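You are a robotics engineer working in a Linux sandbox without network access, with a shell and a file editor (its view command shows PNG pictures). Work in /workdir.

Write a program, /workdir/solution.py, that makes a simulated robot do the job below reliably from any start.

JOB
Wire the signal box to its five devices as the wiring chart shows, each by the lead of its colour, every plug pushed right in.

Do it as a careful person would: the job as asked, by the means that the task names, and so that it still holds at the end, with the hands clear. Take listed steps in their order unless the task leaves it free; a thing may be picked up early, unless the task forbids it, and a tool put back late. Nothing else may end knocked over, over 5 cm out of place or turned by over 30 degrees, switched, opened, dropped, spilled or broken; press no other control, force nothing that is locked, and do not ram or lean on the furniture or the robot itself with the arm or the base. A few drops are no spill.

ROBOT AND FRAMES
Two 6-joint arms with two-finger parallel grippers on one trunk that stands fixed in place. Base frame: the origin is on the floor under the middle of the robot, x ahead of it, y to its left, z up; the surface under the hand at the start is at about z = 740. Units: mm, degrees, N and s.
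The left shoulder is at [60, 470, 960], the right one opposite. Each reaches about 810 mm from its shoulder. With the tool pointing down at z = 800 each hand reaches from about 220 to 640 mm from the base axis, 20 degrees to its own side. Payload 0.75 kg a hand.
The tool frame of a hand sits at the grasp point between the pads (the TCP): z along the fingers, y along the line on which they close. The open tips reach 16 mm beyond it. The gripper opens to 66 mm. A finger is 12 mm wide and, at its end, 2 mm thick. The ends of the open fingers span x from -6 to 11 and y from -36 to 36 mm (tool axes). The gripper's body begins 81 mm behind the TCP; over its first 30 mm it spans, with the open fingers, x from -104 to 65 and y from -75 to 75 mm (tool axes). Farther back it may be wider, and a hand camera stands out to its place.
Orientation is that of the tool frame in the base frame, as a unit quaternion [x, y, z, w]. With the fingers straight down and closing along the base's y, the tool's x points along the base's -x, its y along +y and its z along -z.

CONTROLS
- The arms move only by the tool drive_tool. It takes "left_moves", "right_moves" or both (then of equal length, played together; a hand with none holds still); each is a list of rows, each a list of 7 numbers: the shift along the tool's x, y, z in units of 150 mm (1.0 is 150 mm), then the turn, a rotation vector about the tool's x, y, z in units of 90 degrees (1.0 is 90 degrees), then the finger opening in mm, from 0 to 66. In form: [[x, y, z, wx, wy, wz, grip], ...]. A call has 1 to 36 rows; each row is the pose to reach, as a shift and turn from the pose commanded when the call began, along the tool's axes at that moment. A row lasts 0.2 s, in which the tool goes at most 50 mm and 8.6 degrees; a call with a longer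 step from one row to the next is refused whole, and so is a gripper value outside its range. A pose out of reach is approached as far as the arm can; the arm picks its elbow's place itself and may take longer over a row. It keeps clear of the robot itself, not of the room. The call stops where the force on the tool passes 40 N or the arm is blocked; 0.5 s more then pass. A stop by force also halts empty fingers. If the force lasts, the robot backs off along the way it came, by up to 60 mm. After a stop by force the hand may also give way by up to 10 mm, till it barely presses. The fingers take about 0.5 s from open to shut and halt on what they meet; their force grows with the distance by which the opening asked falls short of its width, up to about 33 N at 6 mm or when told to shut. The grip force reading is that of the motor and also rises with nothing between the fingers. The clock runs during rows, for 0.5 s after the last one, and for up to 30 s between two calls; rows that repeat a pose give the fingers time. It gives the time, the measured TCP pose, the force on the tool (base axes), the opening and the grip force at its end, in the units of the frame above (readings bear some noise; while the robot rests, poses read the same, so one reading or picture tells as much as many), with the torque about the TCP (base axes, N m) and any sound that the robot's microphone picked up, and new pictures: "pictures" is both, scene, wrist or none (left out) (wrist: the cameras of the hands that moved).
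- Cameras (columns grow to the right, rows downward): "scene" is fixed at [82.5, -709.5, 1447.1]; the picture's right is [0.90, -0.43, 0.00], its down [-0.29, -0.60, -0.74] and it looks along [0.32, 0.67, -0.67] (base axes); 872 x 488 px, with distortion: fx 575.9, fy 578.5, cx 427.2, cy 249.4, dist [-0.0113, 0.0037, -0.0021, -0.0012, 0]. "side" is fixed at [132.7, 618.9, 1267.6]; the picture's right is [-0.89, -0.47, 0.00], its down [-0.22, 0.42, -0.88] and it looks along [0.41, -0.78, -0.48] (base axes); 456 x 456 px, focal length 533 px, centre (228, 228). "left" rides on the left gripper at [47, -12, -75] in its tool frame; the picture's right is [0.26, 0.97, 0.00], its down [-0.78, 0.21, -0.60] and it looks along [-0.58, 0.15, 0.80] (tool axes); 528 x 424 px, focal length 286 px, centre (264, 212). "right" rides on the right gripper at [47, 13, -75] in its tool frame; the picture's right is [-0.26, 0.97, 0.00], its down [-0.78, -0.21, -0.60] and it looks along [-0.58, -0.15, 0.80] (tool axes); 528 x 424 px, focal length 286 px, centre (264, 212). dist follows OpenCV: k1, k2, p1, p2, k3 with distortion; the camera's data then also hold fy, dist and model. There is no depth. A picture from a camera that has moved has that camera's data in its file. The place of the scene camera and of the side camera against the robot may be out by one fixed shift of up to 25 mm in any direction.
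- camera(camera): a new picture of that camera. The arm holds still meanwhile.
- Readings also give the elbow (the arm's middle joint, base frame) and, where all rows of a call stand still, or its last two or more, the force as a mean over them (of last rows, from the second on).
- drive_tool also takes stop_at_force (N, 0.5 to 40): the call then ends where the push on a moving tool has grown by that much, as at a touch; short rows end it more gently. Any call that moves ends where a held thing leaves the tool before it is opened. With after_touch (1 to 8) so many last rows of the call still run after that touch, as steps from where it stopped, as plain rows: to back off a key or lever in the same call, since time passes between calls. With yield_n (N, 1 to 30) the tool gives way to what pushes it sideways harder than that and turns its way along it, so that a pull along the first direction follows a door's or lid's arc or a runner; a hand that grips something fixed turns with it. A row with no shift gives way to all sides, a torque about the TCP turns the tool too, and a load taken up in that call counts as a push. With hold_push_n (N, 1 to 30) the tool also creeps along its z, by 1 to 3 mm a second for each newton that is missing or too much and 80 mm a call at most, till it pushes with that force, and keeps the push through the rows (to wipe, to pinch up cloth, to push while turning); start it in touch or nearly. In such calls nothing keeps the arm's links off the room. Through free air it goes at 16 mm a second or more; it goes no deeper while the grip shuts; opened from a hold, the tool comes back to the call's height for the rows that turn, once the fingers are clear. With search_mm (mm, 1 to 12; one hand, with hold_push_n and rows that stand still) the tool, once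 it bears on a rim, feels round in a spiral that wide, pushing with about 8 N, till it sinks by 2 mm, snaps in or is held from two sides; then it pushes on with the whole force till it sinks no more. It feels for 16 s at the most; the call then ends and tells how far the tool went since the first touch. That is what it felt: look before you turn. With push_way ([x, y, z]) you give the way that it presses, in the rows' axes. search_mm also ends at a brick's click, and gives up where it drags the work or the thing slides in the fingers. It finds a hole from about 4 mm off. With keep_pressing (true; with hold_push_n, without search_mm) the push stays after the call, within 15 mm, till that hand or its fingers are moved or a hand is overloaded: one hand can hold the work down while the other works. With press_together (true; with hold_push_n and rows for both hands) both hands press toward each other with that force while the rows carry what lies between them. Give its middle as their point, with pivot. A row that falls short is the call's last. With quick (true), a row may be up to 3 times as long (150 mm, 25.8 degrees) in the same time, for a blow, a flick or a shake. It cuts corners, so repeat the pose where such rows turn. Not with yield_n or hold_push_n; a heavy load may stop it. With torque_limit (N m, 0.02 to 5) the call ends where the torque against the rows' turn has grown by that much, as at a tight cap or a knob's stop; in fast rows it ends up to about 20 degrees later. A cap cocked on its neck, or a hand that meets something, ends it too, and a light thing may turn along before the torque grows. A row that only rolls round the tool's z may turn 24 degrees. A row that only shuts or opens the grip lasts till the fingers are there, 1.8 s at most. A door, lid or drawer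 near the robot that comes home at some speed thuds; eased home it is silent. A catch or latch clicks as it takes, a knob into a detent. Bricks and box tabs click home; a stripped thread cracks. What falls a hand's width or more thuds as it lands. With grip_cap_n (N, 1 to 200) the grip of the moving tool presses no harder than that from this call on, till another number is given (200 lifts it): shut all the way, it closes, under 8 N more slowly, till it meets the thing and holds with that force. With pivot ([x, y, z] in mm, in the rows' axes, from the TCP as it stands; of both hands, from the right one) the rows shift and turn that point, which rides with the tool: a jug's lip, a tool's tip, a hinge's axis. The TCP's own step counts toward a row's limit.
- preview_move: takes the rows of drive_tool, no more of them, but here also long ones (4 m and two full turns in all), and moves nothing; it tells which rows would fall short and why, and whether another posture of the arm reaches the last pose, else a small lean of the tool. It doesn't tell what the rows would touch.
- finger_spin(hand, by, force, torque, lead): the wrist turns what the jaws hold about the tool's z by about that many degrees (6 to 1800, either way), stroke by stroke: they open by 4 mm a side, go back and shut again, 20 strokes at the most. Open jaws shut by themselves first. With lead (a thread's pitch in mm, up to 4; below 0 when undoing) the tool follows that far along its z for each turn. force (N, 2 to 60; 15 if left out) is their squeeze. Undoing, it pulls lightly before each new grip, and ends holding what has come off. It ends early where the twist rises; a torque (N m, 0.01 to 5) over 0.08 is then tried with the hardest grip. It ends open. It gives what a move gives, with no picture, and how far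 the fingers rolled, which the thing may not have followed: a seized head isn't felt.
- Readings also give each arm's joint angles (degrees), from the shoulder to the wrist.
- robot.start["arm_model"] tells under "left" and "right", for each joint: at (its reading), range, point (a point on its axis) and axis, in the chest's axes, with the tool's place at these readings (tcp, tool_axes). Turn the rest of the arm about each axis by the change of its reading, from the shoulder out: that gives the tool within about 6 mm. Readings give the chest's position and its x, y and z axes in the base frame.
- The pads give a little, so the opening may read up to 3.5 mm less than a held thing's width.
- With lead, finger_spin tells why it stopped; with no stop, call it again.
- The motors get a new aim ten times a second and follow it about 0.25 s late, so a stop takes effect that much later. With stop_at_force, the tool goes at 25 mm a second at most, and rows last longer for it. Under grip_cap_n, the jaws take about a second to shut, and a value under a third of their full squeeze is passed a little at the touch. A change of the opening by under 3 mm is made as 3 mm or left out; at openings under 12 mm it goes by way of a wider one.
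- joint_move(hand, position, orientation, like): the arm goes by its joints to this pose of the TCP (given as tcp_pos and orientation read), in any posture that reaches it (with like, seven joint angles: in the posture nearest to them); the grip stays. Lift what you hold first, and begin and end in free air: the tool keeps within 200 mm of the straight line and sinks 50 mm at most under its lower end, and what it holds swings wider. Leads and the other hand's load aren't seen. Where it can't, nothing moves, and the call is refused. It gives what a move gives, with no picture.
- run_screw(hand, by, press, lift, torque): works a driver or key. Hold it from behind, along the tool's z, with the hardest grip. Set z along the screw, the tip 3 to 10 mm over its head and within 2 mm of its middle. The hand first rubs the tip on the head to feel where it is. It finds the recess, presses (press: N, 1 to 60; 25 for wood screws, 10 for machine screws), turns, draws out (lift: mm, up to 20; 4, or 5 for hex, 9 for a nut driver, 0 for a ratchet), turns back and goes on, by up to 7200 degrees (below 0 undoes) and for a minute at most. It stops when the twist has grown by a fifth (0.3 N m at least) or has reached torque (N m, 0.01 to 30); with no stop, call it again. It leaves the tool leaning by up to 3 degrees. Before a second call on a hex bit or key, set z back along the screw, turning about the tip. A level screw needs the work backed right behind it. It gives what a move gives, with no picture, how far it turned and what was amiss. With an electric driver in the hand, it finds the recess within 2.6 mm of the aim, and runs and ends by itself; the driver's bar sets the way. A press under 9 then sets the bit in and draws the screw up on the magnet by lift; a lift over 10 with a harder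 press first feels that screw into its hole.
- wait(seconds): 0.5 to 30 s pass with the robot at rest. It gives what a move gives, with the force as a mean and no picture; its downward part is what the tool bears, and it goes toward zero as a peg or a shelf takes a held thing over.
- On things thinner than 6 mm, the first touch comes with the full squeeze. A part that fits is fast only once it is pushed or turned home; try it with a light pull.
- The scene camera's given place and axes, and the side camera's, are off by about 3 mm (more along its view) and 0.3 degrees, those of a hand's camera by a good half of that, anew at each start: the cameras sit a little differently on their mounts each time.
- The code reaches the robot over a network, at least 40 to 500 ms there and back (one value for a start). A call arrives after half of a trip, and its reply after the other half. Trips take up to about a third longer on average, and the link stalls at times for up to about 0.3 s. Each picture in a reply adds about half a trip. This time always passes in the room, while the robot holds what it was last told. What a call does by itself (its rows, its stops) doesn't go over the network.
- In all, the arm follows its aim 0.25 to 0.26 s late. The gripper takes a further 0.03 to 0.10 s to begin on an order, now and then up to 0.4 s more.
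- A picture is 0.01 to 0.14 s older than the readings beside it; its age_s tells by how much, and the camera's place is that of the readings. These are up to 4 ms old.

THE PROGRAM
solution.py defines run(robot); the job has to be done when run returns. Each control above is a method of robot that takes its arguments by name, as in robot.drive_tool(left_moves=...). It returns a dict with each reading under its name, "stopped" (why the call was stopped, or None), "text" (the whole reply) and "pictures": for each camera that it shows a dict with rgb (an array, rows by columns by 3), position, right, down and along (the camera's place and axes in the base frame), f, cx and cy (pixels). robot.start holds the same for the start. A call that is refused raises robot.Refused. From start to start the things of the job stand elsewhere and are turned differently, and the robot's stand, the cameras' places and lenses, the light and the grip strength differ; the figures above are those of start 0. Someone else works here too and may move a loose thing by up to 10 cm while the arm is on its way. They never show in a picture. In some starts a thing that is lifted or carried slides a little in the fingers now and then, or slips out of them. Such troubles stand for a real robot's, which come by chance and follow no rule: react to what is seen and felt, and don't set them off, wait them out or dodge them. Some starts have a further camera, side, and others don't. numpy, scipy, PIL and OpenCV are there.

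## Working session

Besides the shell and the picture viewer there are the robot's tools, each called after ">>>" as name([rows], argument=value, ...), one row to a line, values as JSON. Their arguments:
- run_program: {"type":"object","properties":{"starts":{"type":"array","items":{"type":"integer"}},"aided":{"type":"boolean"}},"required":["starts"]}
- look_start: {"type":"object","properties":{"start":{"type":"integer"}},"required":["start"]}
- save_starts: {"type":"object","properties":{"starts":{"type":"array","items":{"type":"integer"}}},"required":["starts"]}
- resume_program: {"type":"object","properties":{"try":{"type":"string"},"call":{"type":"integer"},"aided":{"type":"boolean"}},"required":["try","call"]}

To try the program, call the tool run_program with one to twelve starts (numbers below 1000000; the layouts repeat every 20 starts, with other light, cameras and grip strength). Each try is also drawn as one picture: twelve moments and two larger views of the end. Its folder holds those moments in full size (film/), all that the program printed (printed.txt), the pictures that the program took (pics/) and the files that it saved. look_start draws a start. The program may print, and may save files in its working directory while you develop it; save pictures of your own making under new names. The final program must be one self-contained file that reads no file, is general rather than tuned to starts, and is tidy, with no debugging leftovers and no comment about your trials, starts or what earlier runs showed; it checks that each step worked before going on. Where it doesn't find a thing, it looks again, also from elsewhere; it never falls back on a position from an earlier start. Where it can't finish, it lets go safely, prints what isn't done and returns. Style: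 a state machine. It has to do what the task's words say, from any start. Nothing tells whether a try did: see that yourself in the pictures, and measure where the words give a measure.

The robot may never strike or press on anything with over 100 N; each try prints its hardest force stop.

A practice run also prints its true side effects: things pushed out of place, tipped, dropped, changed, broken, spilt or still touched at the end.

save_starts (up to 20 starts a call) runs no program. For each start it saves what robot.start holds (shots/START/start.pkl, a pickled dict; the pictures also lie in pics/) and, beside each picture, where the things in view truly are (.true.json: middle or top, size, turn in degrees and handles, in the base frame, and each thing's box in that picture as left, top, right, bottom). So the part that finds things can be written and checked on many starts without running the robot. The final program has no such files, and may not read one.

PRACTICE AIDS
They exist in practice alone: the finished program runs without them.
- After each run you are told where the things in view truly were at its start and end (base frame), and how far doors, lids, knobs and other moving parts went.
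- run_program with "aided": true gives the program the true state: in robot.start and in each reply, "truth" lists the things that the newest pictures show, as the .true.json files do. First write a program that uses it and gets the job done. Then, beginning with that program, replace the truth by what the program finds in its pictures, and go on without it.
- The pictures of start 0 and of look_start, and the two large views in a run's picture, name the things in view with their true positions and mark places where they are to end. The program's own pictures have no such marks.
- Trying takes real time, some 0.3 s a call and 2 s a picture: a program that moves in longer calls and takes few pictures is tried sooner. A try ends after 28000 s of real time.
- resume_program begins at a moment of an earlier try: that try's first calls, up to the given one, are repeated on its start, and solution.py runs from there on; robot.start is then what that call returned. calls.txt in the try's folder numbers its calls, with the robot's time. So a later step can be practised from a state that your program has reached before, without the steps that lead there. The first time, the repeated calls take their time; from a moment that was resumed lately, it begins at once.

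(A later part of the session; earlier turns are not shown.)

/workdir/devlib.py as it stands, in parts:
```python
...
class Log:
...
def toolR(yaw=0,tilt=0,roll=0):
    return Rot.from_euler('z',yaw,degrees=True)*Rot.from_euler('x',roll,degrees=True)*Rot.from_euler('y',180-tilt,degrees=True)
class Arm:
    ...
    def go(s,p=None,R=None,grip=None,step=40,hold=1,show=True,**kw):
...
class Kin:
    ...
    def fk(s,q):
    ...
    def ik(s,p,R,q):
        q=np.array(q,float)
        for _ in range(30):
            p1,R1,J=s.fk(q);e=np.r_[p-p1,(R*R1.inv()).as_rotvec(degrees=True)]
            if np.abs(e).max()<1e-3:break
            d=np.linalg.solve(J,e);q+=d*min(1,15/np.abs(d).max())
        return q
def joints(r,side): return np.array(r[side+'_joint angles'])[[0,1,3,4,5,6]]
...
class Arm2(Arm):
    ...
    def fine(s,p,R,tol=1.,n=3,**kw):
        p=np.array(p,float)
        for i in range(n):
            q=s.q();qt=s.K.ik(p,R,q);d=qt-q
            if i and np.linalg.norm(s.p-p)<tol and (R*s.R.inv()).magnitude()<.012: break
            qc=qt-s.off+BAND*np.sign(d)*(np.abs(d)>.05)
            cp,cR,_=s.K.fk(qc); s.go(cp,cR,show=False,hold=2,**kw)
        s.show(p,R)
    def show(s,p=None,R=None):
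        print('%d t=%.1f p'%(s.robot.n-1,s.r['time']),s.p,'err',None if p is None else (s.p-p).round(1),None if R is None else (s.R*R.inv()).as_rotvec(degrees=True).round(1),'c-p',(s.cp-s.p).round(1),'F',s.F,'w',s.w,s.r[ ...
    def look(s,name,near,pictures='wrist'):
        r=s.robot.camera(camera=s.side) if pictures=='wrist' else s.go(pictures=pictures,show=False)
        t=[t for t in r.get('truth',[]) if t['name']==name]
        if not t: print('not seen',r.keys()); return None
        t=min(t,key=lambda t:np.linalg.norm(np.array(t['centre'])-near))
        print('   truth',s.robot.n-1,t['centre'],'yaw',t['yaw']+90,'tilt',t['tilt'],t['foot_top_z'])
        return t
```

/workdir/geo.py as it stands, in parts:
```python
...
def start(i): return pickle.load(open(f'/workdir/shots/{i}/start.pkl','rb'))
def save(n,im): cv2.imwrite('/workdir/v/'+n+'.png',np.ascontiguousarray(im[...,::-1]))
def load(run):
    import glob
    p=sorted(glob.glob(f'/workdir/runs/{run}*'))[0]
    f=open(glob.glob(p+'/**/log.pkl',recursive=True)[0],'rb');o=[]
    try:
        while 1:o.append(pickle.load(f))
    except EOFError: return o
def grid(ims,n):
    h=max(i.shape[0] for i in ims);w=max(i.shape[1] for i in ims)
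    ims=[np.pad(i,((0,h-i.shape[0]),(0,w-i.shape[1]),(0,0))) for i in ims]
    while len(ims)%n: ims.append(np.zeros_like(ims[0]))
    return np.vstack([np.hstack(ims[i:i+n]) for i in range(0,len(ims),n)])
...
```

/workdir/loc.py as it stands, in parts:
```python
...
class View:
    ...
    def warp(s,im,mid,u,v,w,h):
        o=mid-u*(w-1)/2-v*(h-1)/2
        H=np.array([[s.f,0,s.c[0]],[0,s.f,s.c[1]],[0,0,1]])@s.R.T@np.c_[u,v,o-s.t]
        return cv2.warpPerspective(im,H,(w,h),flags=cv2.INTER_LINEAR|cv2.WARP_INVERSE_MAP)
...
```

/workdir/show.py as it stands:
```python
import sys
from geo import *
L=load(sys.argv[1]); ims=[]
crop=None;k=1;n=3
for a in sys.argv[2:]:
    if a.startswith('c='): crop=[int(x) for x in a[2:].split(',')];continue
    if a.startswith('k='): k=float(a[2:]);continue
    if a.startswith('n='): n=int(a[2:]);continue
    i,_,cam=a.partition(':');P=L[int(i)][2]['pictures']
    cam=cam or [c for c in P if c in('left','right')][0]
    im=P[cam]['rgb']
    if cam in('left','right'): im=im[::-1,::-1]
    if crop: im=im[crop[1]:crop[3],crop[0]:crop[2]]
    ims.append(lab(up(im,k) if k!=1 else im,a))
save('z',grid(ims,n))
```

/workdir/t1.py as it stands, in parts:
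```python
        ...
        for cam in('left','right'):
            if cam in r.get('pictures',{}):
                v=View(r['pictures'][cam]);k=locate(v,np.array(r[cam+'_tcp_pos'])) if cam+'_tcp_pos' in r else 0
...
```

```bash
cd /workdir; cat > t3.py <<'E'
from geo import load
from devlib import *
from loc import *
import pickle
np.set_printoptions(precision=2,suppress=True,linewidth=200,sign=' ')
O=pickle.load(open('locs.pkl','rb'))
P0=np.array([m.mid for m in FINE])
for run in ('005_start0','005_start3','005_start9','005_start16'):
  for cam in('right','left'):
    K=Kin(load(run)[0][2],cam);D=[]
    for o in O:
        if o['run']==run and o['cam']==cam and len(o['got'])>=7:
            r=o['r'];p=np.array(r[cam+'_tcp_pos']);Rq=Rot.from_quat(r[cam+'_orientation'])
            q=K.ik(p,Rq,joints(r,cam));pf,Rf,J=K.fk(q)
            Rt=Rq.as_matrix()
            D.append(dict(q=q,p=pf,R=Rf.as_matrix(),J=J,Rc=Rt.T@o['R0'],tc=Rt.T@(o['t0']-p),P=P0[[g[0] for g in o['got']]],Q=np.array([g[1] for g in o['got']]),o=o))
    def pose(d,x):
        g=d['J'][2]*57.3/1000
        p,R,_=K.fk(d['q']+x[:6]+np.r_[0,x[12:14]*g[1:3],0,x[14]*g[4],0]);R=R.as_matrix()
        Rc=R@d['Rc']@Rot.from_rotvec(x[9:12],degrees=True).as_matrix();tc=p+R@(d['tc']+x[6:9])
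        return Rc,tc+x[15:18]
    def res(x,pr):
        r=[]
        for d in D:
            Rc,tc=pose(d,x);e=(d['P']-tc)@Rc;r.append((285.6*e[:,:2]/e[:,2:]+[263.5,211.5]-d['Q']).ravel()/.5)
        return np.r_[np.concatenate(r),x/pr]
    for sag,sh in((1e-3,1e-3),(3,1e-3),(3,10)):
        pr=np.r_[[5]*6,[2]*3,[.3]*3,[sag]*3,[sh]*3]
        s=least_squares(res,np.zeros(18),args=(pr,),loss='soft_l1',diff_step=None)
        print(run[4:],cam[0],'rms px %.2f'%(.5*np.sqrt(np.mean(s.fun[:-18]**2))),s.x[:6],s.x[6:9],s.x[9:12],s.x[12:15],s.x[15:])
    print('   tc',np.mean([d['tc'] for d in D],0),np.std([d['tc'] for d in D],0))
E
python3 t3.py
```

```text
start0 r rms px 0.35 [-1.13 -0.19  0.26  3.88 -0.77 -6.48] [ 2.05 -2.1  -2.86] [ 0.08  0.2   0.2 ] [ 0.  0. -0.] [-0. -0. -0.]
start0 r rms px 0.33 [-1.01  0.57 -0.16  3.87 -0.65 -6.34] [ 1.78 -3.31 -4.33] [-0.    0.29  0.26] [ 0.85 -0.39 -0.6 ] [-0. -0. -0.]
start0 r rms px 0.27 [-1.2   0.25 -0.33  3.95 -0.29 -6.54] [ 1.95 -0.75 -5.19] [-0.06  0.36  0.17] [ 0.64 -0.33  2.45] [-1.38 -1.81 -3.8 ]
   tc [ 47.1   12.7  -75.65] [ 0.14  0.15  0.13]
start0 l rms px 0.21 [-0.98  0.11  0.32  3.09 -0.53  3.78] [-3.02  0.85  1.53] [ 0.01 -0.07 -0.08] [-0.  0.  0.] [-0.  0.  0.]
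start0 l rms px 0.21 [-1.01 -0.13  0.54  3.08 -0.56  3.76] [-2.85  0.51  1.86] [ 0.02 -0.04 -0.05] [-0.3   0.44  0.02] [-0.  0. -0.]
start0 l rms px 0.19 [-0.98 -0.12  0.41  3.14 -0.52  3.75] [-3.58 -1.64 -0.13] [ 0.05  0.06  0.06] [-0.22  0.49  0.84] [-0.26  2.76 -3.27]
   tc [ 46.65 -12.1  -75.51] [ 0.16  0.17  0.13]
start3 r rms px 0.67 [-0.63 -0.1   0.43  0.26  0.71  1.95] [-4.42  4.51  0.46] [ 0.12 -0.04  0.03] [ 0. -0.  0.] [ 0.  0. -0.]
start3 r rms px 0.64 [-0.78  1.32 -0.78  0.25  1.19  1.87] [-2.54  4.41 -2.13] [-0.16  0.24  0.24] [ 1.54 -1.92  4.86] [ 0.  0. -0.]
start3 r rms px 0.24 [-0.1  -0.26  0.55  0.2   1.    2.48] [-1.92  0.88 -1.71] [-0.02  0.05  0.07] [ 0.13 -0.13  0.72] [ 6.36  0.78 -2.58]
   tc [ 47.    12.16 -75.77] [ 0.15  0.19  0.15]
start3 l rms px 0.21 [ 0.36  0.76 -0.37 -2.34  0.88  2.8 ] [-0.82 -2.48 -4.97] [ 0.08  0.15  0.17] [ 0. -0.  0.] [ 0.  0.  0.]
start3 l rms px 0.21 [ 0.35  0.87 -0.48 -2.33  0.9   2.77] [-0.75 -2.44 -5.12] [ 0.07  0.14  0.16] [ 0.14 -0.27  0.49] [ 0.  0.  0.]
start3 l rms px 0.12 [ 0.9   0.93 -0.08 -2.26  0.77  3.16] [ 1.03 -0.85 -2.96] [-0.01  0.1   0.08] [ 0.44 -0.27 -1.54] [ 6.08  1.02  3.93]
   tc [ 47.65 -12.92 -75.79] [ 0.18  0.16  0.15]
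start9 r rms px 0.53 [ 0.64 -0.12 -0.04 -1.31 -0.62 -0.09] [ 0.89 -1.95  3.1 ] [-0.06 -0.12  0.06] [ 0. -0. -0.] [-0.  0. -0.]
start9 r rms px 0.50 [ 0.77  0.08 -0.09 -1.31 -0.64  0.07] [-0.03 -2.75  2.72] [-0.02 -0.13  0.04] [ 0.22  0.08 -2.23] [-0. -0. -0.]
start9 r rms px 0.33 [ 0.37  0.35 -0.41 -1.33 -0.63 -0.17] [-3.78 -1.91 -0.9 ] [ 0.14 -0.07  0.02] [ 0.19 -0.02 -1.01] [-4.81  0.99 -3.4 ]
   tc [ 46.92  12.55 -75.63] [ 0.15  0.16  0.15]
start9 l rms px 0.41 [ 0.42  0.26 -0.19 -1.37 -0.01  0.51] [ 2.89 -2.89 -2.34] [ 0.07 -0.16 -0.05] [ 0.  0.  0.] [-0.  0.  0.]
start9 l rms px 0.38 [ 0.38  0.05  0.34 -1.34 -0.04  0.51] [ 2.66 -3.63 -2.89] [ 0.11 -0.08 -0.  ] [-0.4   1.55 -0.85] [-0. -0. -0.]
start9 l rms px 0.37 [ 0.32 -0.25  0.49 -1.33  0.07  0.41] [ 2.25 -3.7  -4.35] [ 0.15 -0.08 -0.  ] [-0.73  2.08 -0.1 ] [-0.31 -0.35 -2.63]
   tc [ 46.57 -12.7  -75.43] [ 0.15  0.17  0.18]
start16 r rms px 0.59 [-1.3   0.34  0.19  2.6   1.02 -0.46] [-4.37 -0.17  0.97] [ 0.08  0.07 -0.06] [ 0. -0. -0.] [ 0.  0. -0.]
start16 r rms px 0.55 [-1.27  1.51 -0.77  2.6   1.27 -0.31] [-3.92 -0.99 -1.23] [-0.14  0.3   0.04] [ 1.34 -1.84  2.15] [ 0.  0.  0.]
start16 r rms px 0.24 [-0.78  0.16  0.53  2.61  1.11 -0.15] [ 0.07 -1.02  1.3 ] [-0.04  0.01  0.06] [ 0.26 -0.05  0.44] [ 7.75 -1.72  0.91]
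   tc [ 46.8   12.77 -75.78] [ 0.14  0.17  0.14]
start16 l rms px 0.15 [ 1.89  0.16  0.58 -5.46 -1.44 -1.95] [-1.43 -3.58  0.68] [-0.    0.09  0.12] [ 0.  0. -0.] [ 0. -0.  0.]
start16 l rms px 0.15 [ 1.88  0.15  0.63 -5.39 -1.41 -2.  ] [-1.22 -3.58  0.93] [-0.05  0.1   0.13] [-0.02  0.38 -1.36] [ 0. -0. -0.]
start16 l rms px 0.15 [ 1.92 -0.21  0.91 -5.46 -1.33 -1.93] [-0.8  -2.78  0.48] [-0.06  0.06  0.09] [-0.42  0.77 -1.04] [ 0.86 -1.44 -0.91]
   tc [ 46.32 -12.34 -75.36] [ 0.17  0.17  0.17]
```

```bash
cd /workdir; cat > t4.py <<'E'
from geo import load,save,grid,lab
from loc import *
import pickle
O=pickle.load(open('locs.pkl','rb'))
ims=[]
for run,i,c,yaw in (('002',9,(449,-186),26),('002',7,(449,-186),26),('002',15,(475,-453),-23),('004',7,(421,-122),25),('002',4,(500,-392),-23),('002',3,(475,-453),-23)):
    o=[o for o in O if o['run']==run and o['i']==i and o['cam']=='right'][0]
    v=View(load(run)[i][2]['pictures']['right']);v.R=o['R'];v.t=o['t']
    u=np.array([np.cos(np.radians(yaw)),np.sin(np.radians(yaw)),0]);c=np.array([*c,748.])
    d=v.t-c;d-=u*(d@u);w=np.cross(d,u);w/=np.linalg.norm(w)
    im=v.warp(v.rgb,c-u*12,u/8,w/8,720,280)
    for a in range(-50,35,10): cv2.line(im,(360+8*(a+12),0),(360+8*(a+12),20),(0,255,255));cv2.putText(im,str(a),(360+8*(a+12),32),0,.45,(0,255,255))
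    for a in (-8,0,8): cv2.line(im,(680,140+8*a),(720,140+8*a),(0,255,255))
    print(run,i,(v.t-c)@u,np.linalg.norm(d),np.degrees(np.arctan2(d[2],d@np.cross(Z,u))))
    ims.append(im)
save('z',grid(ims,2))
E
python3 t4.py
```

```text
002 9 -22.419459852911952 120.059873782561 36.08874696471404
002 7 -18.060685757309457 160.17644667263184 53.92392736402966
002 15 -121.95452517841939 192.2404710314395 83.48391625449858
004 7 -89.34642741132217 113.35685800465185 86.65954194534795
002 4 -117.82075818200205 130.0255655200177 95.11674010060587
002 3 -88.04626770988867 130.83834762176042 92.63878239283858
```

View /workdir/v/z.png

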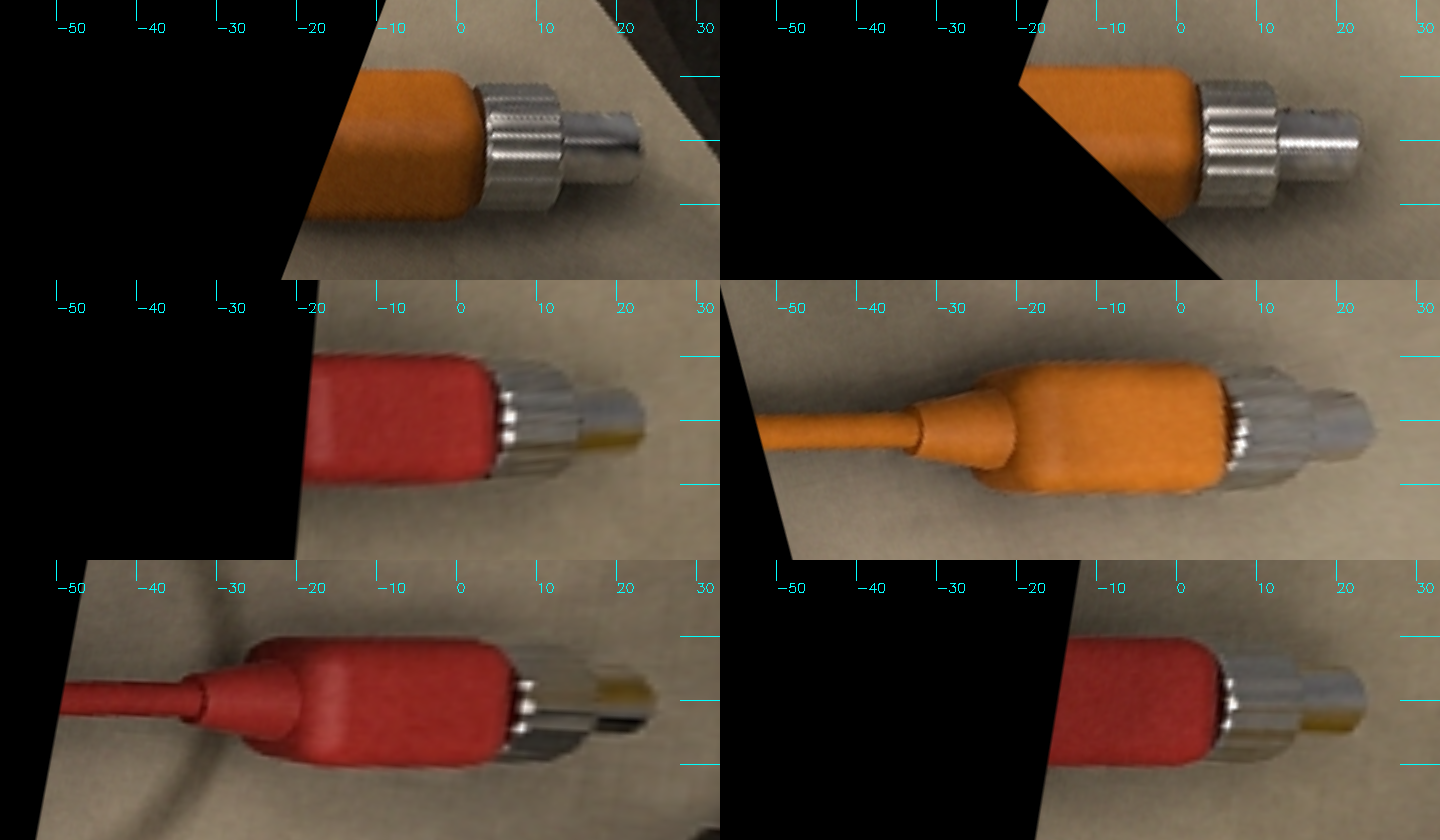

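```bash
cd /workdir; cat >> devlib.py <<'E'
class Arm3(Arm2):
    o=np.array([-1.13,-0.19,0.26,3.88,-0.77,-6.48])
    def true(s):
        p,R,J=s.K.fk(s.q()+s.o); return p,R
    def toread(s,p,R):
        p,R,J=s.K.fk(s.K.ik(np.array(p,float),R,s.q()+s.o)-s.o); return p,R
    def tgo(s,p,R,**kw): return s.go(*s.toread(p,R),**kw)
    def tfine(s,p,R,**kw): return s.fine(*s.toread(p,R),**kw)
    def save(s): print('STATE',s.robot.n-1,list(s.cp),list(s.cR.as_quat()))
E
cat > e5.py <<'E'
def run(robot):
    robot=Log(robot); np.set_printoptions(precision=2,suppress=True,linewidth=200)
    L=Arm3(robot,'left');A=Arm3(robot,'right')
    L.go([330,330,1000],toolR(0,20),pictures='none',show=False)
    R=toolR(25,20);c=np.array([421,-122,748.]);u=np.array([np.cos(.436),np.sin(.436),0])
    g=c-u*14
    A.tgo(g+[0,0,100],R,grip=32,pictures='none')
    A.tfine(g+[0,0,45],R,pictures='none')
    for z in (25,15,11,8,5):
        A.tfine(g+[0,0,z],R,n=1,pictures='none')
        if A.F[2]>7: break
    print(A.true()[0]);A.look('orange plug',c)
    A.go(A.cp+[0,0,5],grip=0,hold=5,pictures='none');A.show();print(A.true()[0]);A.look('orange plug',c)
    A.go(A.cp+[0,0,60],pictures='none');A.look('orange plug',c)
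    R=toolR(0,20)
    A.tgo([470,-200,810],R,pictures='none')
    A.tfine([490,-200,789],R,pictures='none');t=A.look('orange plug',[500,-200,780],'both')
    p=A.true()[0];off=np.array(t['centre'])-p;print('off',off)
    for x in (515,520,522,524,526,528,530,532,534,536,538,540,542,544):
        A.tfine(np.array([x,-200,780])-off,R,n=3 if x<522 else 1,pictures='none');print('   est',A.true()[0]+off);A.look('orange plug',[500,-200,780]);print(A.r['text'].split('chest axes')[1][60:])
        if A.F[0]<-25:break
E
cat devlib.py e5.py > solution.py
```

```text
(no output)
```

>>> run_program(starts=[0], aided=true)

```text
start 0: the program ran to its end; ended at 40 s after 42 calls; force stops 0; side effects: wr orange plug a is still touched; picture: runs/006_start0/film.png
truly, at the start (base frame, mm): green lead middle [378.0, 211.0, 743.0]; green plug middle [511.0, 234.0, 748.0], turned -94.0 degrees; green plug middle [506.0, 168.0, 748.0], turned -94.0 degrees; yellow lead middle [345.0, 32.0, 743.0]; yellow plug middle [479.0, 43.0, 748.0], turned -100.0 degrees; yellow plug middle [468.0, -22.0, 748.0], turned -100.0 degrees; blue lead middle [311.0, -230.0, 746.0]; blue plug middle [444.0, -255.0, 748.0], turned -113.0 degrees; blue plug middle [417.0, -314.0, 748.0], turned -113.0 degrees; orange lead middle [316.0, -207.0, 744.0]; orange plug middle [421.0, -122.0, 748.0], turned -65.0 degrees; orange plug middle [449.0, -186.0, 748.0], turned -64.0 degrees; red lead middle [367.0, -372.0, 743.0]; red plug middle [500.0, -392.0, 748.0], turned -113.0 degrees; red plug middle [475.0, -453.0, 748.0], turned -113.0 degrees
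truly, at the end (base frame, mm): green lead middle [378.0, 211.0, 743.0]; green plug middle [511.0, 234.0, 748.0], turned -94.0 degrees; green plug middle [506.0, 168.0, 748.0], turned -94.0 degrees; yellow lead middle [345.0, 32.0, 743.0]; yellow plug middle [479.0, 43.0, 748.0], turned -100.0 degrees; yellow plug middle [468.0, -22.0, 748.0], turned -100.0 degrees; blue lead middle [311.0, -231.0, 744.0]; blue plug middle [444.0, -255.0, 748.0], turned -112.0 degrees; blue plug middle [417.0, -314.0, 748.0], turned -113.0 degrees; orange lead middle [368.0, -196.0, 751.0]; orange plug middle [523.0, -195.0, 773.0], turned -90.0 degrees; orange plug middle [451.0, -185.0, 748.0], turned -56.0 degrees; red lead middle [367.0, -372.0, 743.0]; red plug middle [500.0, -392.0, 748.0], turned -113.0 degrees; red plug middle [475.0, -453.0, 748.0], turned -113.0 degrees; wiring chart middle [764.0, -113.0, 908.0], turned -93.0 degrees
3  0.2] c-p [ 1.7  1.5 15.9] F [ 6.2  6.4 -3. ] w 14.8 32.7 None
   truth 18 [504.0, -203.0, 774.0] yaw 0.0 tilt 89 [766.0, 783.0]
off [14.64 -2.88 -9.64]
21 t=25.5 p [ 499.5 -194.8  786.9] err [-0.9  0.  -4.1] [-0.1  0.6  0. ] c-p [ 1.1  3.  14.7] F [ 6.   6.  -3.1] w 14.8 33.1 None
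   est [ 514.14 -199.89  775.91]
   truth 22 [514.0, -200.0, 776.0] yaw 0.0 tilt 89 [768.0, 784.0]

25 t=29.2 p [ 504.6 -196.2  785.5] err [-0.7 -1.3 -5.5] [-0.2  0.6 -0.1] c-p [ 2.2  0.1 15.9] F [ 5.6  4.3 -4. ] w 14.8 32.4 None
   est [ 519.26 -201.28  774.52]
   truth 26 [520.0, -201.0, 775.0] yaw 0.0 tilt 89 [767.0, 783.0]

27 t=30.6 p [ 507.7 -194.   790.2] err [ 0.4  0.9 -0.8] [-0.1  0.4 -0.4] c-p [ 4.9  2.6 16.7] F [-3.  -0.9 -2.3] w 14.8 32.8 None
   est [ 522.33 -199.01  779.15]
   truth 28 [523.0, -199.0, 780.0] yaw -1.0 tilt 89 [771.0, 788.0]

29 t=31.9 p [ 507.6 -194.3  789.2] err [-1.7  0.6 -1.8] [0.1 0.4 0.1] c-p [ 4.  -0.7 12.6] F [-1.5 -0.4 -2.5] w 14.8 32.8 None
   est [ 522.33 -199.36  778.25]
   truth 30 [523.0, -200.0, 778.0] yaw 0.0 tilt 89 [770.0, 787.0]

31 t=33.2 p [ 507.8 -194.1  786.9] err [-3.5  0.8 -4.1] [-0.2  0.8 -0.4] c-p [ 4.5 -2.9 -1.1] F [-12.8  -5.2   2.7] w 14.8 32.8 None
   est [ 522.45 -199.05  775.89]
   truth 32 [523.0, -199.0, 776.0] yaw 0.0 tilt 89 [767.0, 784.0]

33 t=34.6 p [ 507.8 -192.7  787.2] err [-5.5  2.2 -3.8] [ 0.   1.1 -0.2] c-p [13.3  1.8 20.5] F [-13.9  -5.8  -3.3] w 14.8 33.0 None
   est [ 522.51 -197.59  776.26]
   truth 34 [523.0, -198.0, 777.0] yaw 0.0 tilt 89 [768.0, 785.0]
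, 1.0]]
35 t=35.9 p [ 507.9 -192.5  787.6] err [-7.4  2.4 -3.4] [ 0.   1.1 -0.2] c-p [12.7 -0.4  9.4] F [-21.1  -9.8   0.7] w 14.8 33.0 None
   est [ 522.6  -197.38  776.66]
   truth 36 [523.0, -198.0, 777.0] yaw 0.0 tilt 89 [768.0, 785.0]
, 1.0]]
37 t=37.3 p [ 508.1 -191.3  785.1] err [-9.2  3.6 -5.9] [-0.3  1.5 -0.4] c-p [11.7 -3.6  1.1] F [-22.7  -9.    6.1] w 14.8 33.4 None
   est [ 522.76 -196.07  774.13]
   truth 38 [523.0, -196.0, 775.0] yaw -1.0 tilt 89 [766.0, 783.0]

39 t=38.6 p [ 507.9 -190.7  785.6] err [-11.4   4.3  -5.4] [-0.1  1.7 -0.4] c-p [19.2 -0.4 22.2] F [-21.9  -7.3  -5.6] w 14.8 32.7 None
   est [ 522.58 -195.43  774.67]
   truth 40 [523.0, -196.0, 775.0] yaw -1.0 tilt 89 [767.0, 783.0]
, 1.0]]
41 t=39.9 p [ 508.5 -190.1  782.8] err [-12.7   4.9  -8.2] [-0.4  1.9 -0.1] c-p [15.3 -4.8  3.4] F [-26.9  -7.7   7.8] w 14.8 33.1 None
   est [ 523.18 -194.81  771.86]
   truth 42 [523.0, -195.0, 773.0] yaw 0.0 tilt 91 [764.0, 781.0]
```

```bash
cd /workdir; grep -v '^$' runs/006_start0/printed.txt | cut -c1-170
```

```text
2 right t=4.6 cmd [ 407.8 -126.8  848.7] err [2.1 1.6 7.2] [ 0.5 -0.4 -0.4] F [1.3 2.2 3.1] w 32.0 0.0 None
4 t=7.2 p [ 406.2 -125.5  792.8] err [-0.7  0.2 -0.6] [-0.4  0.2  0. ] c-p [ 4.   5.6 15.4] F [-0.1 -1.1 -5. ] w 32.0 0.1 None
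5 t=8.6 p [ 405.5 -125.7  771.1] err [-1.  -0.4 -2.2] [-0.3  0.4 -0.3] c-p [-1.7 -4.6 -7.2] F [1.4 1.7 2.3] w 32.0 0.0 None
6 t=9.8 p [ 405.  -126.3  760.6] err [-1.4 -1.2 -2.6] [-0.4  0.3 -0.3] c-p [-1.5 -4.  -6.7] F [0.2 1.2 2.5] w 32.0 0.0 None
7 t=11.0 p [ 406.2 -126.3  757.3] err [-0.1 -1.2 -1.9] [-0.4  0.1 -0.2] c-p [-0.2 -1.  -5. ] F [-4.4 -4.5  5.8] w 32.0 0.0 None
8 t=12.2 p [ 406.2 -125.5  757.2] err [-0.1 -0.5  1. ] [-0.4 -0.1  0.5] c-p [-1.5 -0.6 -7.9] F [-7.2 -7.  12.6] w 31.5 0.0 None
[ 408.18 -128.37  756.96]
   truth 9 [421.0, -122.0, 748.0] yaw 25.0 tilt 90 [740.0, 756.0]
10 right t=14.2 cmd [ 404.7 -126.1  754.3] err [1.4 1.7 2.9] [ 0.2 -0.3  0.1] F [-2.3 -3.2  4. ] w 14.8 32.8 None
10 t=14.2 p [ 406.1 -124.4  757.2] err None None c-p [-1.4 -1.7 -2.9] F [-2.3 -3.2  4. ] w 14.8 32.8 None
[ 408.13 -127.24  756.99]
   truth 11 [422.0, -123.0, 748.0] yaw 25.0 tilt 90 [740.0, 756.0]
12 right t=15.5 cmd [ 404.7 -126.1  814.3] err [ -4.3  -4.7 -19. ] [-1.6  1.4  0.1] F [-0.7 -1.1 -5.7] w 14.8 33.1 None
   truth 13 [415.0, -129.0, 785.0] yaw 25.0 tilt 87 [776.0, 794.0]
14 right t=17.2 cmd [ 470.4 -197.9  811.6] err [-2.8  1.2 -1.1] [0.1 0.1 0.6] F [-5.6 -4.7  1.3] w 14.8 32.4 None
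17 t=20.8 p [ 489.5 -197.6  784.9] err [-0.6  0.  -5.5] [-0.1  0.3  0.2] c-p [ 1.7  1.5 15.9] F [ 6.2  6.4 -3. ] w 14.8 32.7 None
   truth 18 [504.0, -203.0, 774.0] yaw 0.0 tilt 89 [766.0, 783.0]
off [14.64 -2.88 -9.64]
21 t=25.5 p [ 499.5 -194.8  786.9] err [-0.9  0.  -4.1] [-0.1  0.6  0. ] c-p [ 1.1  3.  14.7] F [ 6.   6.  -3.1] w 14.8 33.1 None
   est [ 514.14 -199.89  775.91]
   truth 22 [514.0, -200.0, 776.0] yaw 0.0 tilt 89 [768.0, 784.0]
25 t=29.2 p [ 504.6 -196.2  785.5] err [-0.7 -1.3 -5.5] [-0.2  0.6 -0.1] c-p [ 2.2  0.1 15.9] F [ 5.6  4.3 -4. ] w 14.8 32.4 None
   est [ 519.26 -201.28  774.52]
   truth 26 [520.0, -201.0, 775.0] yaw 0.0 tilt 89 [767.0, 783.0]
27 t=30.6 p [ 507.7 -194.   790.2] err [ 0.4  0.9 -0.8] [-0.1  0.4 -0.4] c-p [ 4.9  2.6 16.7] F [-3.  -0.9 -2.3] w 14.8 32.8 None
   est [ 522.33 -199.01  779.15]
   truth 28 [523.0, -199.0, 780.0] yaw -1.0 tilt 89 [771.0, 788.0]
29 t=31.9 p [ 507.6 -194.3  789.2] err [-1.7  0.6 -1.8] [0.1 0.4 0.1] c-p [ 4.  -0.7 12.6] F [-1.5 -0.4 -2.5] w 14.8 32.8 None
   est [ 522.33 -199.36  778.25]
   truth 30 [523.0, -200.0, 778.0] yaw 0.0 tilt 89 [770.0, 787.0]
31 t=33.2 p [ 507.8 -194.1  786.9] err [-3.5  0.8 -4.1] [-0.2  0.8 -0.4] c-p [ 4.5 -2.9 -1.1] F [-12.8  -5.2   2.7] w 14.8 32.8 None
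   est [ 522.45 -199.05  775.89]
   truth 32 [523.0, -199.0, 776.0] yaw 0.0 tilt 89 [767.0, 784.0]
33 t=34.6 p [ 507.8 -192.7  787.2] err [-5.5  2.2 -3.8] [ 0.   1.1 -0.2] c-p [13.3  1.8 20.5] F [-13.9  -5.8  -3.3] w 14.8 33.0 None
   est [ 522.51 -197.59  776.26]
   truth 34 [523.0, -198.0, 777.0] yaw 0.0 tilt 89 [768.0, 785.0]
, 1.0]]
35 t=35.9 p [ 507.9 -192.5  787.6] err [-7.4  2.4 -3.4] [ 0.   1.1 -0.2] c-p [12.7 -0.4  9.4] F [-21.1  -9.8   0.7] w 14.8 33.0 None
   est [ 522.6  -197.38  776.66]
   truth 36 [523.0, -198.0, 777.0] yaw 0.0 tilt 89 [768.0, 785.0]
, 1.0]]
37 t=37.3 p [ 508.1 -191.3  785.1] err [-9.2  3.6 -5.9] [-0.3  1.5 -0.4] c-p [11.7 -3.6  1.1] F [-22.7  -9.    6.1] w 14.8 33.4 None
   est [ 522.76 -196.07  774.13]
   truth 38 [523.0, -196.0, 775.0] yaw -1.0 tilt 89 [766.0, 783.0]
39 t=38.6 p [ 507.9 -190.7  785.6] err [-11.4   4.3  -5.4] [-0.1  1.7 -0.4] c-p [19.2 -0.4 22.2] F [-21.9  -7.3  -5.6] w 14.8 32.7 None
   est [ 522.58 -195.43  774.67]
   truth 40 [523.0, -196.0, 775.0] yaw -1.0 tilt 89 [767.0, 783.0]
, 1.0]]
41 t=39.9 p [ 508.5 -190.1  782.8] err [-12.7   4.9  -8.2] [-0.4  1.9 -0.1] c-p [15.3 -4.8  3.4] F [-26.9  -7.7   7.8] w 14.8 33.1 None
   est [ 523.18 -194.81  771.86]
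   truth 42 [523.0, -195.0, 773.0] yaw 0.0 tilt 91 [764.0, 781.0]
```

```bash
cd /workdir; python3 show.py 006 11 13 18 22 26 28 30 34 c=170,60,370,400 k=2 n=4
```

```text
(no output)
```

View /workdir/v/z.png

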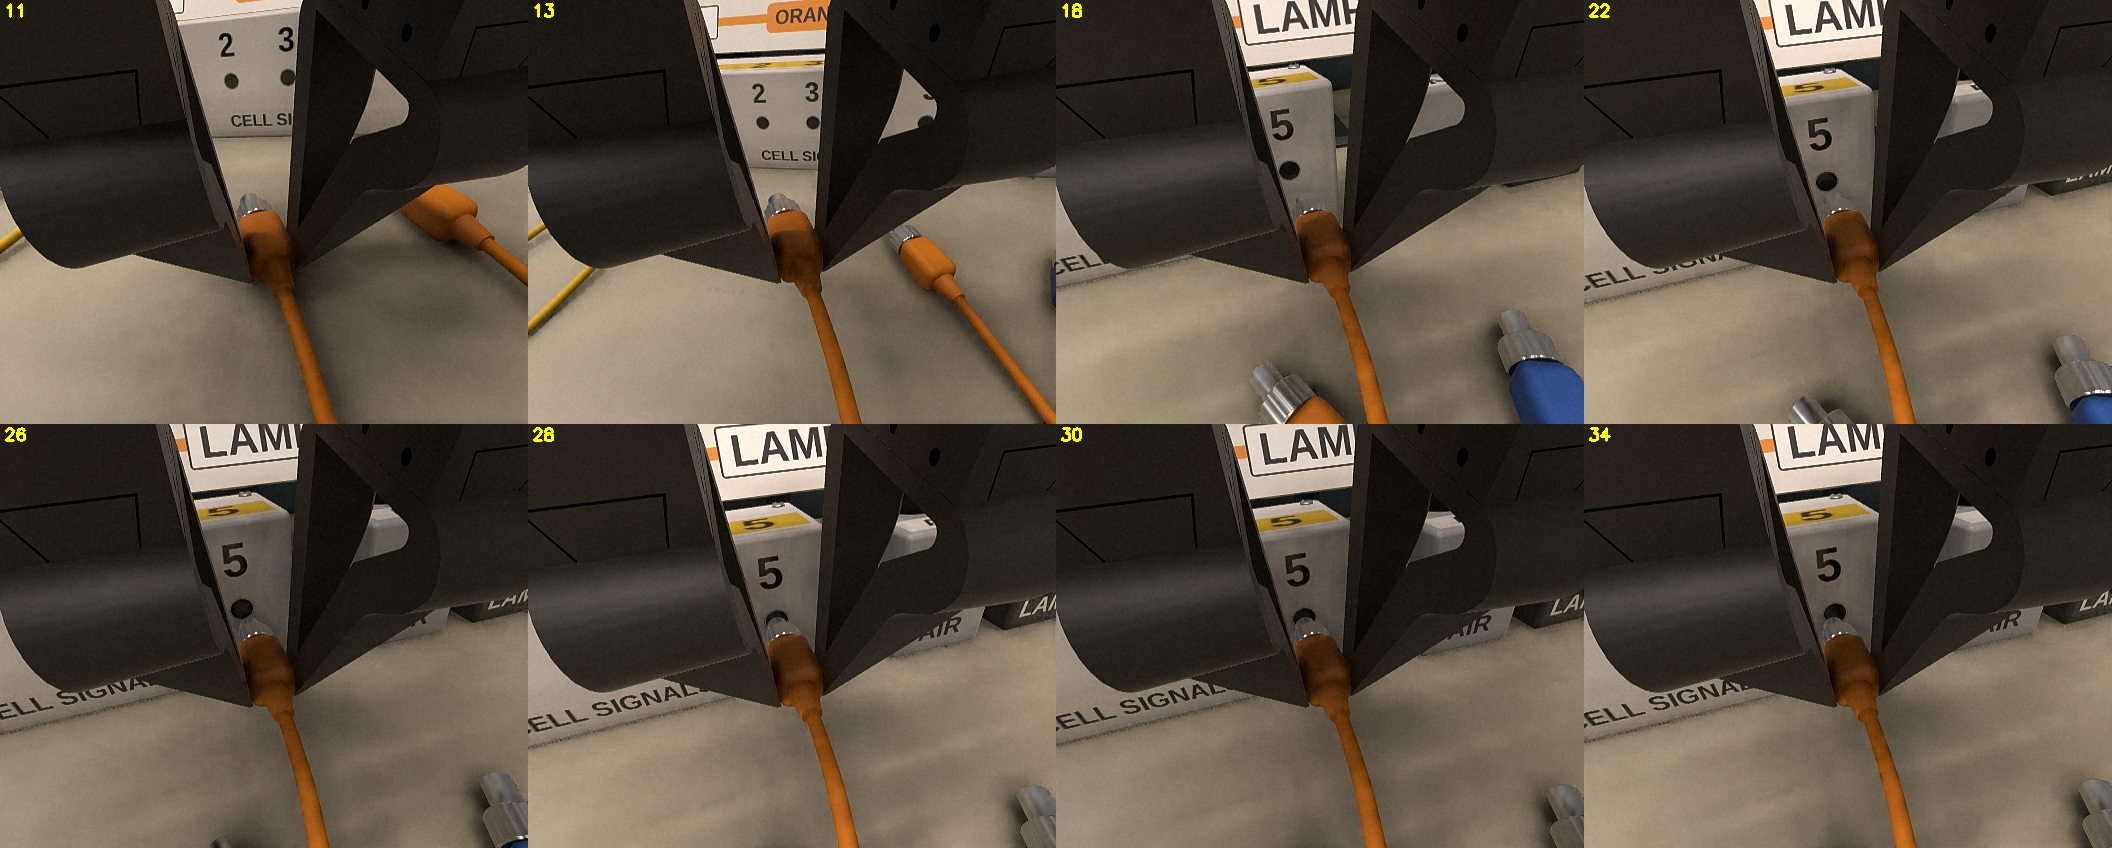

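```bash
cd /workdir; sed -i 's/^for a in sys.argv\[2:\]:/for a in sorted(sys.argv[2:],key=lambda a:"=" not in a):/' show.py; cat > e6.py <<'E'
def run(robot):
    robot=Log(robot); np.set_printoptions(precision=2,suppress=True,linewidth=200)
    print(robot.start.keys())
    import os; print(os.getcwd(), os.path.exists('/workdir/runs/006_start0/log.pkl'))
    A=Arm(robot,'right');A.grip=0
    way=[float(x) for x in A.R.inv().apply([1,0,0])]
    r=robot.drive_tool(right_moves=[[0,0,0,0,0,0,0]]*10,hold_push_n=20,search_mm=6,push_way=way,pictures='wrist')
    print('\n'.join(l for l in r['text'].split('\n') if not l.startswith(('left','chest'))))
    print([t for t in r['truth'] if t['name']=='orange plug'])
    r=robot.wait(seconds=1);print(r['right_tcp_pos'],r['right_ft_force'])
    r=robot.drive_tool(right_moves=[[0,0,0,0,0,0,30]]*4,pictures='both')
    print(r['right_tcp_pos'],r['right_ft_force'],[t for t in r['truth'] if t['name']=='orange plug'])
E
cat devlib.py e6.py > solution.py
```

```text
(no output)
```

>>> resume_program(try="006_start0", call=25, aided=true)

```text
start 0: the program ran to its end; ended at 43 s after 3 calls; force stops 0; side effects: none; picture: runs/007_start0/film.png
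truly, at the start (base frame, mm): green lead middle [378.0, 211.0, 743.0]; green plug middle [511.0, 234.0, 748.0], turned -94.0 degrees; green plug middle [506.0, 168.0, 748.0], turned -94.0 degrees; yellow lead middle [345.0, 32.0, 743.0]; yellow plug middle [479.0, 43.0, 748.0], turned -100.0 degrees; yellow plug middle [468.0, -22.0, 748.0], turned -100.0 degrees; blue lead middle [311.0, -230.0, 746.0]; blue plug middle [444.0, -255.0, 748.0], turned -113.0 degrees; blue plug middle [417.0, -314.0, 748.0], turned -113.0 degrees; orange lead middle [316.0, -207.0, 744.0]; orange plug middle [421.0, -122.0, 748.0], turned -65.0 degrees; orange plug middle [449.0, -186.0, 748.0], turned -64.0 degrees; red lead middle [367.0, -372.0, 743.0]; red plug middle [500.0, -392.0, 748.0], turned -113.0 degrees; red plug middle [475.0, -453.0, 748.0], turned -113.0 degrees
truly, at the end (base frame, mm): green lead middle [378.0, 211.0, 743.0]; green plug middle [511.0, 234.0, 748.0], turned -94.0 degrees; green plug middle [506.0, 168.0, 748.0], turned -94.0 degrees; yellow lead middle [345.0, 32.0, 743.0]; yellow plug middle [479.0, 43.0, 748.0], turned -100.0 degrees; yellow plug middle [468.0, -22.0, 748.0], turned -100.0 degrees; blue lead middle [311.0, -231.0, 744.0]; blue plug middle [444.0, -255.0, 748.0], turned -112.0 degrees; blue plug middle [417.0, -314.0, 748.0], turned -113.0 degrees; orange lead middle [372.0, -194.0, 753.0]; orange plug middle [529.0, -199.0, 781.0], turned -91.0 degrees; orange plug middle [451.0, -185.0, 748.0], turned -56.0 degrees; red lead middle [367.0, -372.0, 743.0]; red plug middle [500.0, -392.0, 748.0], turned -113.0 degrees; red plug middle [475.0, -453.0, 748.0], turned -113.0 degrees; wiring chart middle [764.0, -113.0, 908.0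], turned -93.0 degrees
dict_keys(['stopped', 'text', 'time', 'left_tcp_pos', 'left_orientation', 'left_ft_force', 'left_mean force', 'left_wrist_torque', 'left_gripper_width', 'left_gripper_force', 'left_joint angles', 'left_elbow', 'right_tcp_pos', 'right_orientation', 'right_ft_force', 'right_mean force', 'right_wrist_torque', 'right_gripper_width', 'right_gripper_force', 'right_joint angles', 'right_elbow', "right joints allow a turn about the tool's z of", 'chest position', 'chest axes', 'truth', 'pictures', 'arm_model'])
/workdir/runs/007_start0 True
time: 39.6
right_tcp_pos: [515.5, -195.2, 794.6]
right_orientation: [0.028, 0.987, -0.014, 0.157]
right_ft_force: [-0.5, -0.4, 4.3]
right_mean force: [-15.89, -2.97, 1.72]
right_wrist_torque: [-0.01, -0.02, -0.09]
right_gripper_width: 14.8
right_gripper_force: 32.7
right_joint angles: [35.7, 39.5, 0.0, 84.8, -17.8, 43.6, 50.6]
right_elbow: [252.1, -332.0, 1154.1]
right joints allow a turn about the tool's z of: [120.0, -220.0]
the right tool went since the first touch: [7.5, 1.4, 4.2]
stopped in row 10 (right hand): it sank and bears again, or is held from two sides; the commanded pose is now the measured one
[{'name': 'orange plug', 'centre': [529.0, -200.0, 783.0], 'size': [16.0, 16.0, 45.0], 'yaw': -91.0, 'tilt': 86, 'foot_top_z': [774.0, 793.0]}, {'name': 'orange plug', 'centre': [451.0, -185.0, 748.0], 'size': [16.0, 16.0, 45.0], 'yaw': -56.0, 'tilt': 90, 'foot_top_z': [740.0, 756.0]}]
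[515.4, -195.3, 794.6] [-0.1, 1.6, 4.1]
[516.1, -194.5, 794.8] [3.5, 2.5, 1.0] [{'name': 'orange plug', 'centre': [529.0, -199.0, 781.0], 'size': [16.0, 16.0, 45.0], 'yaw': -91.0, 'tilt': 92, 'foot_top_z': [772.0, 790.0]}, {'name': 'orange plug', 'centre': [451.0, -185.0, 748.0], 'size': [16.0, 16.0, 45.0], 'yaw': -56.0, 'tilt': 90, 'foot_top_z': [740.0, 756.0]}]
```

```bash
cd /workdir; tail -4 runs/007_start0/calls.txt; cat > e7.py <<'E'
def run(robot):
    robot=Log(robot); np.set_printoptions(precision=2,suppress=True,linewidth=200)
    A=Arm3(robot,'right');A.grip=0
    def rep():
        A.show();print('    mean',A.r.get('right_mean force'),A.r['right_wrist_torque'],'dq',A.K.ik(A.cp,A.cR,A.q())-A.q(),[l for l in A.r['text'].split('\n') if not l.startswith(('left','right','chest','time'))]);A.look('orange plug',[530,-200,780])
    for k in range(12):
        A.go(A.cp+[1.5,0,0],hold=2,show=False,pictures='none');rep()
        if A.F[0]<-33 or A.r['stopped']:break
E
cat devlib.py e7.py > solution.py
```

```text
25 29.2 s drive_tool
26 39.6 s drive_tool
27 41.2 s wait
28 42.8 s drive_tool
```

>>> resume_program(try="007_start0", call=26, aided=true)

```text
start 0: the program ran to its end; ended at 56 s after 24 calls; force stops 0; side effects: wr orange plug a is still touched; picture: runs/008_start0/film.png
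truly, at the start (base frame, mm): green lead middle [378.0, 211.0, 743.0]; green plug middle [511.0, 234.0, 748.0], turned -94.0 degrees; green plug middle [506.0, 168.0, 748.0], turned -94.0 degrees; yellow lead middle [345.0, 32.0, 743.0]; yellow plug middle [479.0, 43.0, 748.0], turned -100.0 degrees; yellow plug middle [468.0, -22.0, 748.0], turned -100.0 degrees; blue lead middle [311.0, -230.0, 746.0]; blue plug middle [444.0, -255.0, 748.0], turned -113.0 degrees; blue plug middle [417.0, -314.0, 748.0], turned -113.0 degrees; orange lead middle [316.0, -207.0, 744.0]; orange plug middle [421.0, -122.0, 748.0], turned -65.0 degrees; orange plug middle [449.0, -186.0, 748.0], turned -64.0 degrees; red lead middle [367.0, -372.0, 743.0]; red plug middle [500.0, -392.0, 748.0], turned -113.0 degrees; red plug middle [475.0, -453.0, 748.0], turned -113.0 degrees
truly, at the end (base frame, mm): green lead middle [378.0, 211.0, 743.0]; green plug middle [511.0, 234.0, 748.0], turned -94.0 degrees; green plug middle [506.0, 168.0, 748.0], turned -94.0 degrees; yellow lead middle [345.0, 32.0, 743.0]; yellow plug middle [479.0, 43.0, 748.0], turned -100.0 degrees; yellow plug middle [468.0, -22.0, 748.0], turned -100.0 degrees; blue lead middle [311.0, -231.0, 744.0]; blue plug middle [444.0, -255.0, 748.0], turned -112.0 degrees; blue plug middle [417.0, -314.0, 748.0], turned -113.0 degrees; orange lead middle [375.0, -193.0, 756.0]; orange plug middle [533.0, -199.0, 783.0], turned -92.0 degrees; orange plug middle [451.0, -185.0, 748.0], turned -55.0 degrees; red lead middle [367.0, -372.0, 743.0]; red plug middle [500.0, -392.0, 748.0], turned -113.0 degrees; red plug middle [475.0, -453.0, 748.0], turned -113.0 degrees; wiring chart middle [764.0, -113.0, 908.0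], turned -93.0 degrees
0, 783.0] yaw -1.0 tilt 86 [774.0, 793.0]
7 t=44.9 p [ 515.5 -195.2  794.9] err None None c-p [ 6.   0.1 -0.1] F [-12.9  -8.5   0.5] w 14.8 33.5 None
    mean [-13.28, -7.48, 0.76] [0.1, -0.19, -0.03] dq [-0.41  0.74 -1.4   0.3   0.37 -0.72] []
   truth 8 [529.0, -200.0, 783.0] yaw -1.0 tilt 86 [774.0, 793.0]
9 t=46.2 p [ 515.7 -195.2  795. ] err None None c-p [ 7.3  0.1 -0.2] F [-16.6  -9.    2.1] w 14.8 33.1 None
    mean [-16.89, -9.22, 2.03] [0.06, -0.21, 0.0] dq [-0.48  0.82 -1.47  0.18  0.11 -0.68] []
   truth 10 [529.0, -200.0, 783.0] yaw -1.0 tilt 86 [774.0, 793.0]
11 t=47.6 p [ 515.9 -195.1  795.1] err None None c-p [ 8.6  0.  -0.3] F [-20.9 -11.3   3.8] w 14.8 32.7 None
    mean [-20.7, -11.13, 3.52] [0.01, -0.2, -0.11] dq [-0.6   0.83 -1.42  0.16 -0.32 -0.83] []
   truth 12 [529.0, -199.0, 784.0] yaw -1.0 tilt 85 [774.0, 793.0]
13 t=48.9 p [ 516.  -195.1  795.1] err None None c-p [10.   0.  -0.3] F [-24.7 -12.6   5.8] w 14.8 32.9 None
    mean [-24.37, -11.86, 5.56] [0.04, -0.2, -0.09] dq [-0.68  0.9  -1.51  0.07 -0.57 -0.94] []
   truth 14 [530.0, -199.0, 784.0] yaw -1.0 tilt 85 [774.0, 793.0]
15 t=50.2 p [ 516.1 -194.8  795.2] err None None c-p [11.4 -0.3 -0.4] F [-27.2 -13.6   7.9] w 14.8 32.8 None
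    mean [-27.16, -13.22, 7.83] [0.04, -0.25, -0.12] dq [-0.78  1.03 -1.72  0.01 -0.62 -1.13] []
   truth 16 [530.0, -199.0, 784.0] yaw -1.0 tilt 85 [774.0, 793.0]
17 t=51.6 p [ 516.2 -194.7  795.1] err None None c-p [12.8 -0.4 -0.3] F [-29.2 -13.8   9. ] w 14.8 33.2 None
    mean [-28.56, -13.78, 8.85] [-0.03, -0.23, -0.17] dq [-0.85  1.17 -1.98 -0.05 -0.59 -1.18] []
   truth 18 [530.0, -199.0, 784.0] yaw -1.0 tilt 85 [774.0, 793.0]
19 t=52.9 p [ 517.6 -194.7  793.9] err None None c-p [12.9 -0.4  0.9] F [-22.  -11.1   5.2] w 15.0 32.9 None
    mean [-29.41, -13.86, 8.77] [-0.11, 0.0, -0.17] dq [-0.87  0.98 -1.86 -0.03 -0.68 -1.2 ] []
   truth 20 [531.0, -199.0, 783.0] yaw -2.0 tilt 87 [774.0, 792.0]
21 t=54.3 p [ 520.3 -194.9  793.7] err None None c-p [11.7 -0.2  1.1] F [-26.9 -13.3   5.3] w 15.0 33.4 None
    mean [-25.84, -12.29, 5.98] [0.01, -0.24, -0.06] dq [-0.76  0.83 -1.61 -0.09 -0.74 -0.92] ['heard: snap']
   truth 22 [533.0, -199.0, 783.0] yaw -1.0 tilt 87 [774.0, 792.0]
23 t=55.7 p [ 520.4 -194.9  793.7] err None None c-p [13.1 -0.2  1.1] F [-27.  -12.1   5.6] w 15.0 32.4 None
    mean [-27.28, -12.68, 6.15] [0.0, -0.24, -0.11] dq [-0.85  1.02 -2.   -0.01 -0.58 -1.1 ] []
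   truth 24 [533.0, -199.0, 783.0] yaw -2.0 tilt 87 [774.0, 792.0]
```

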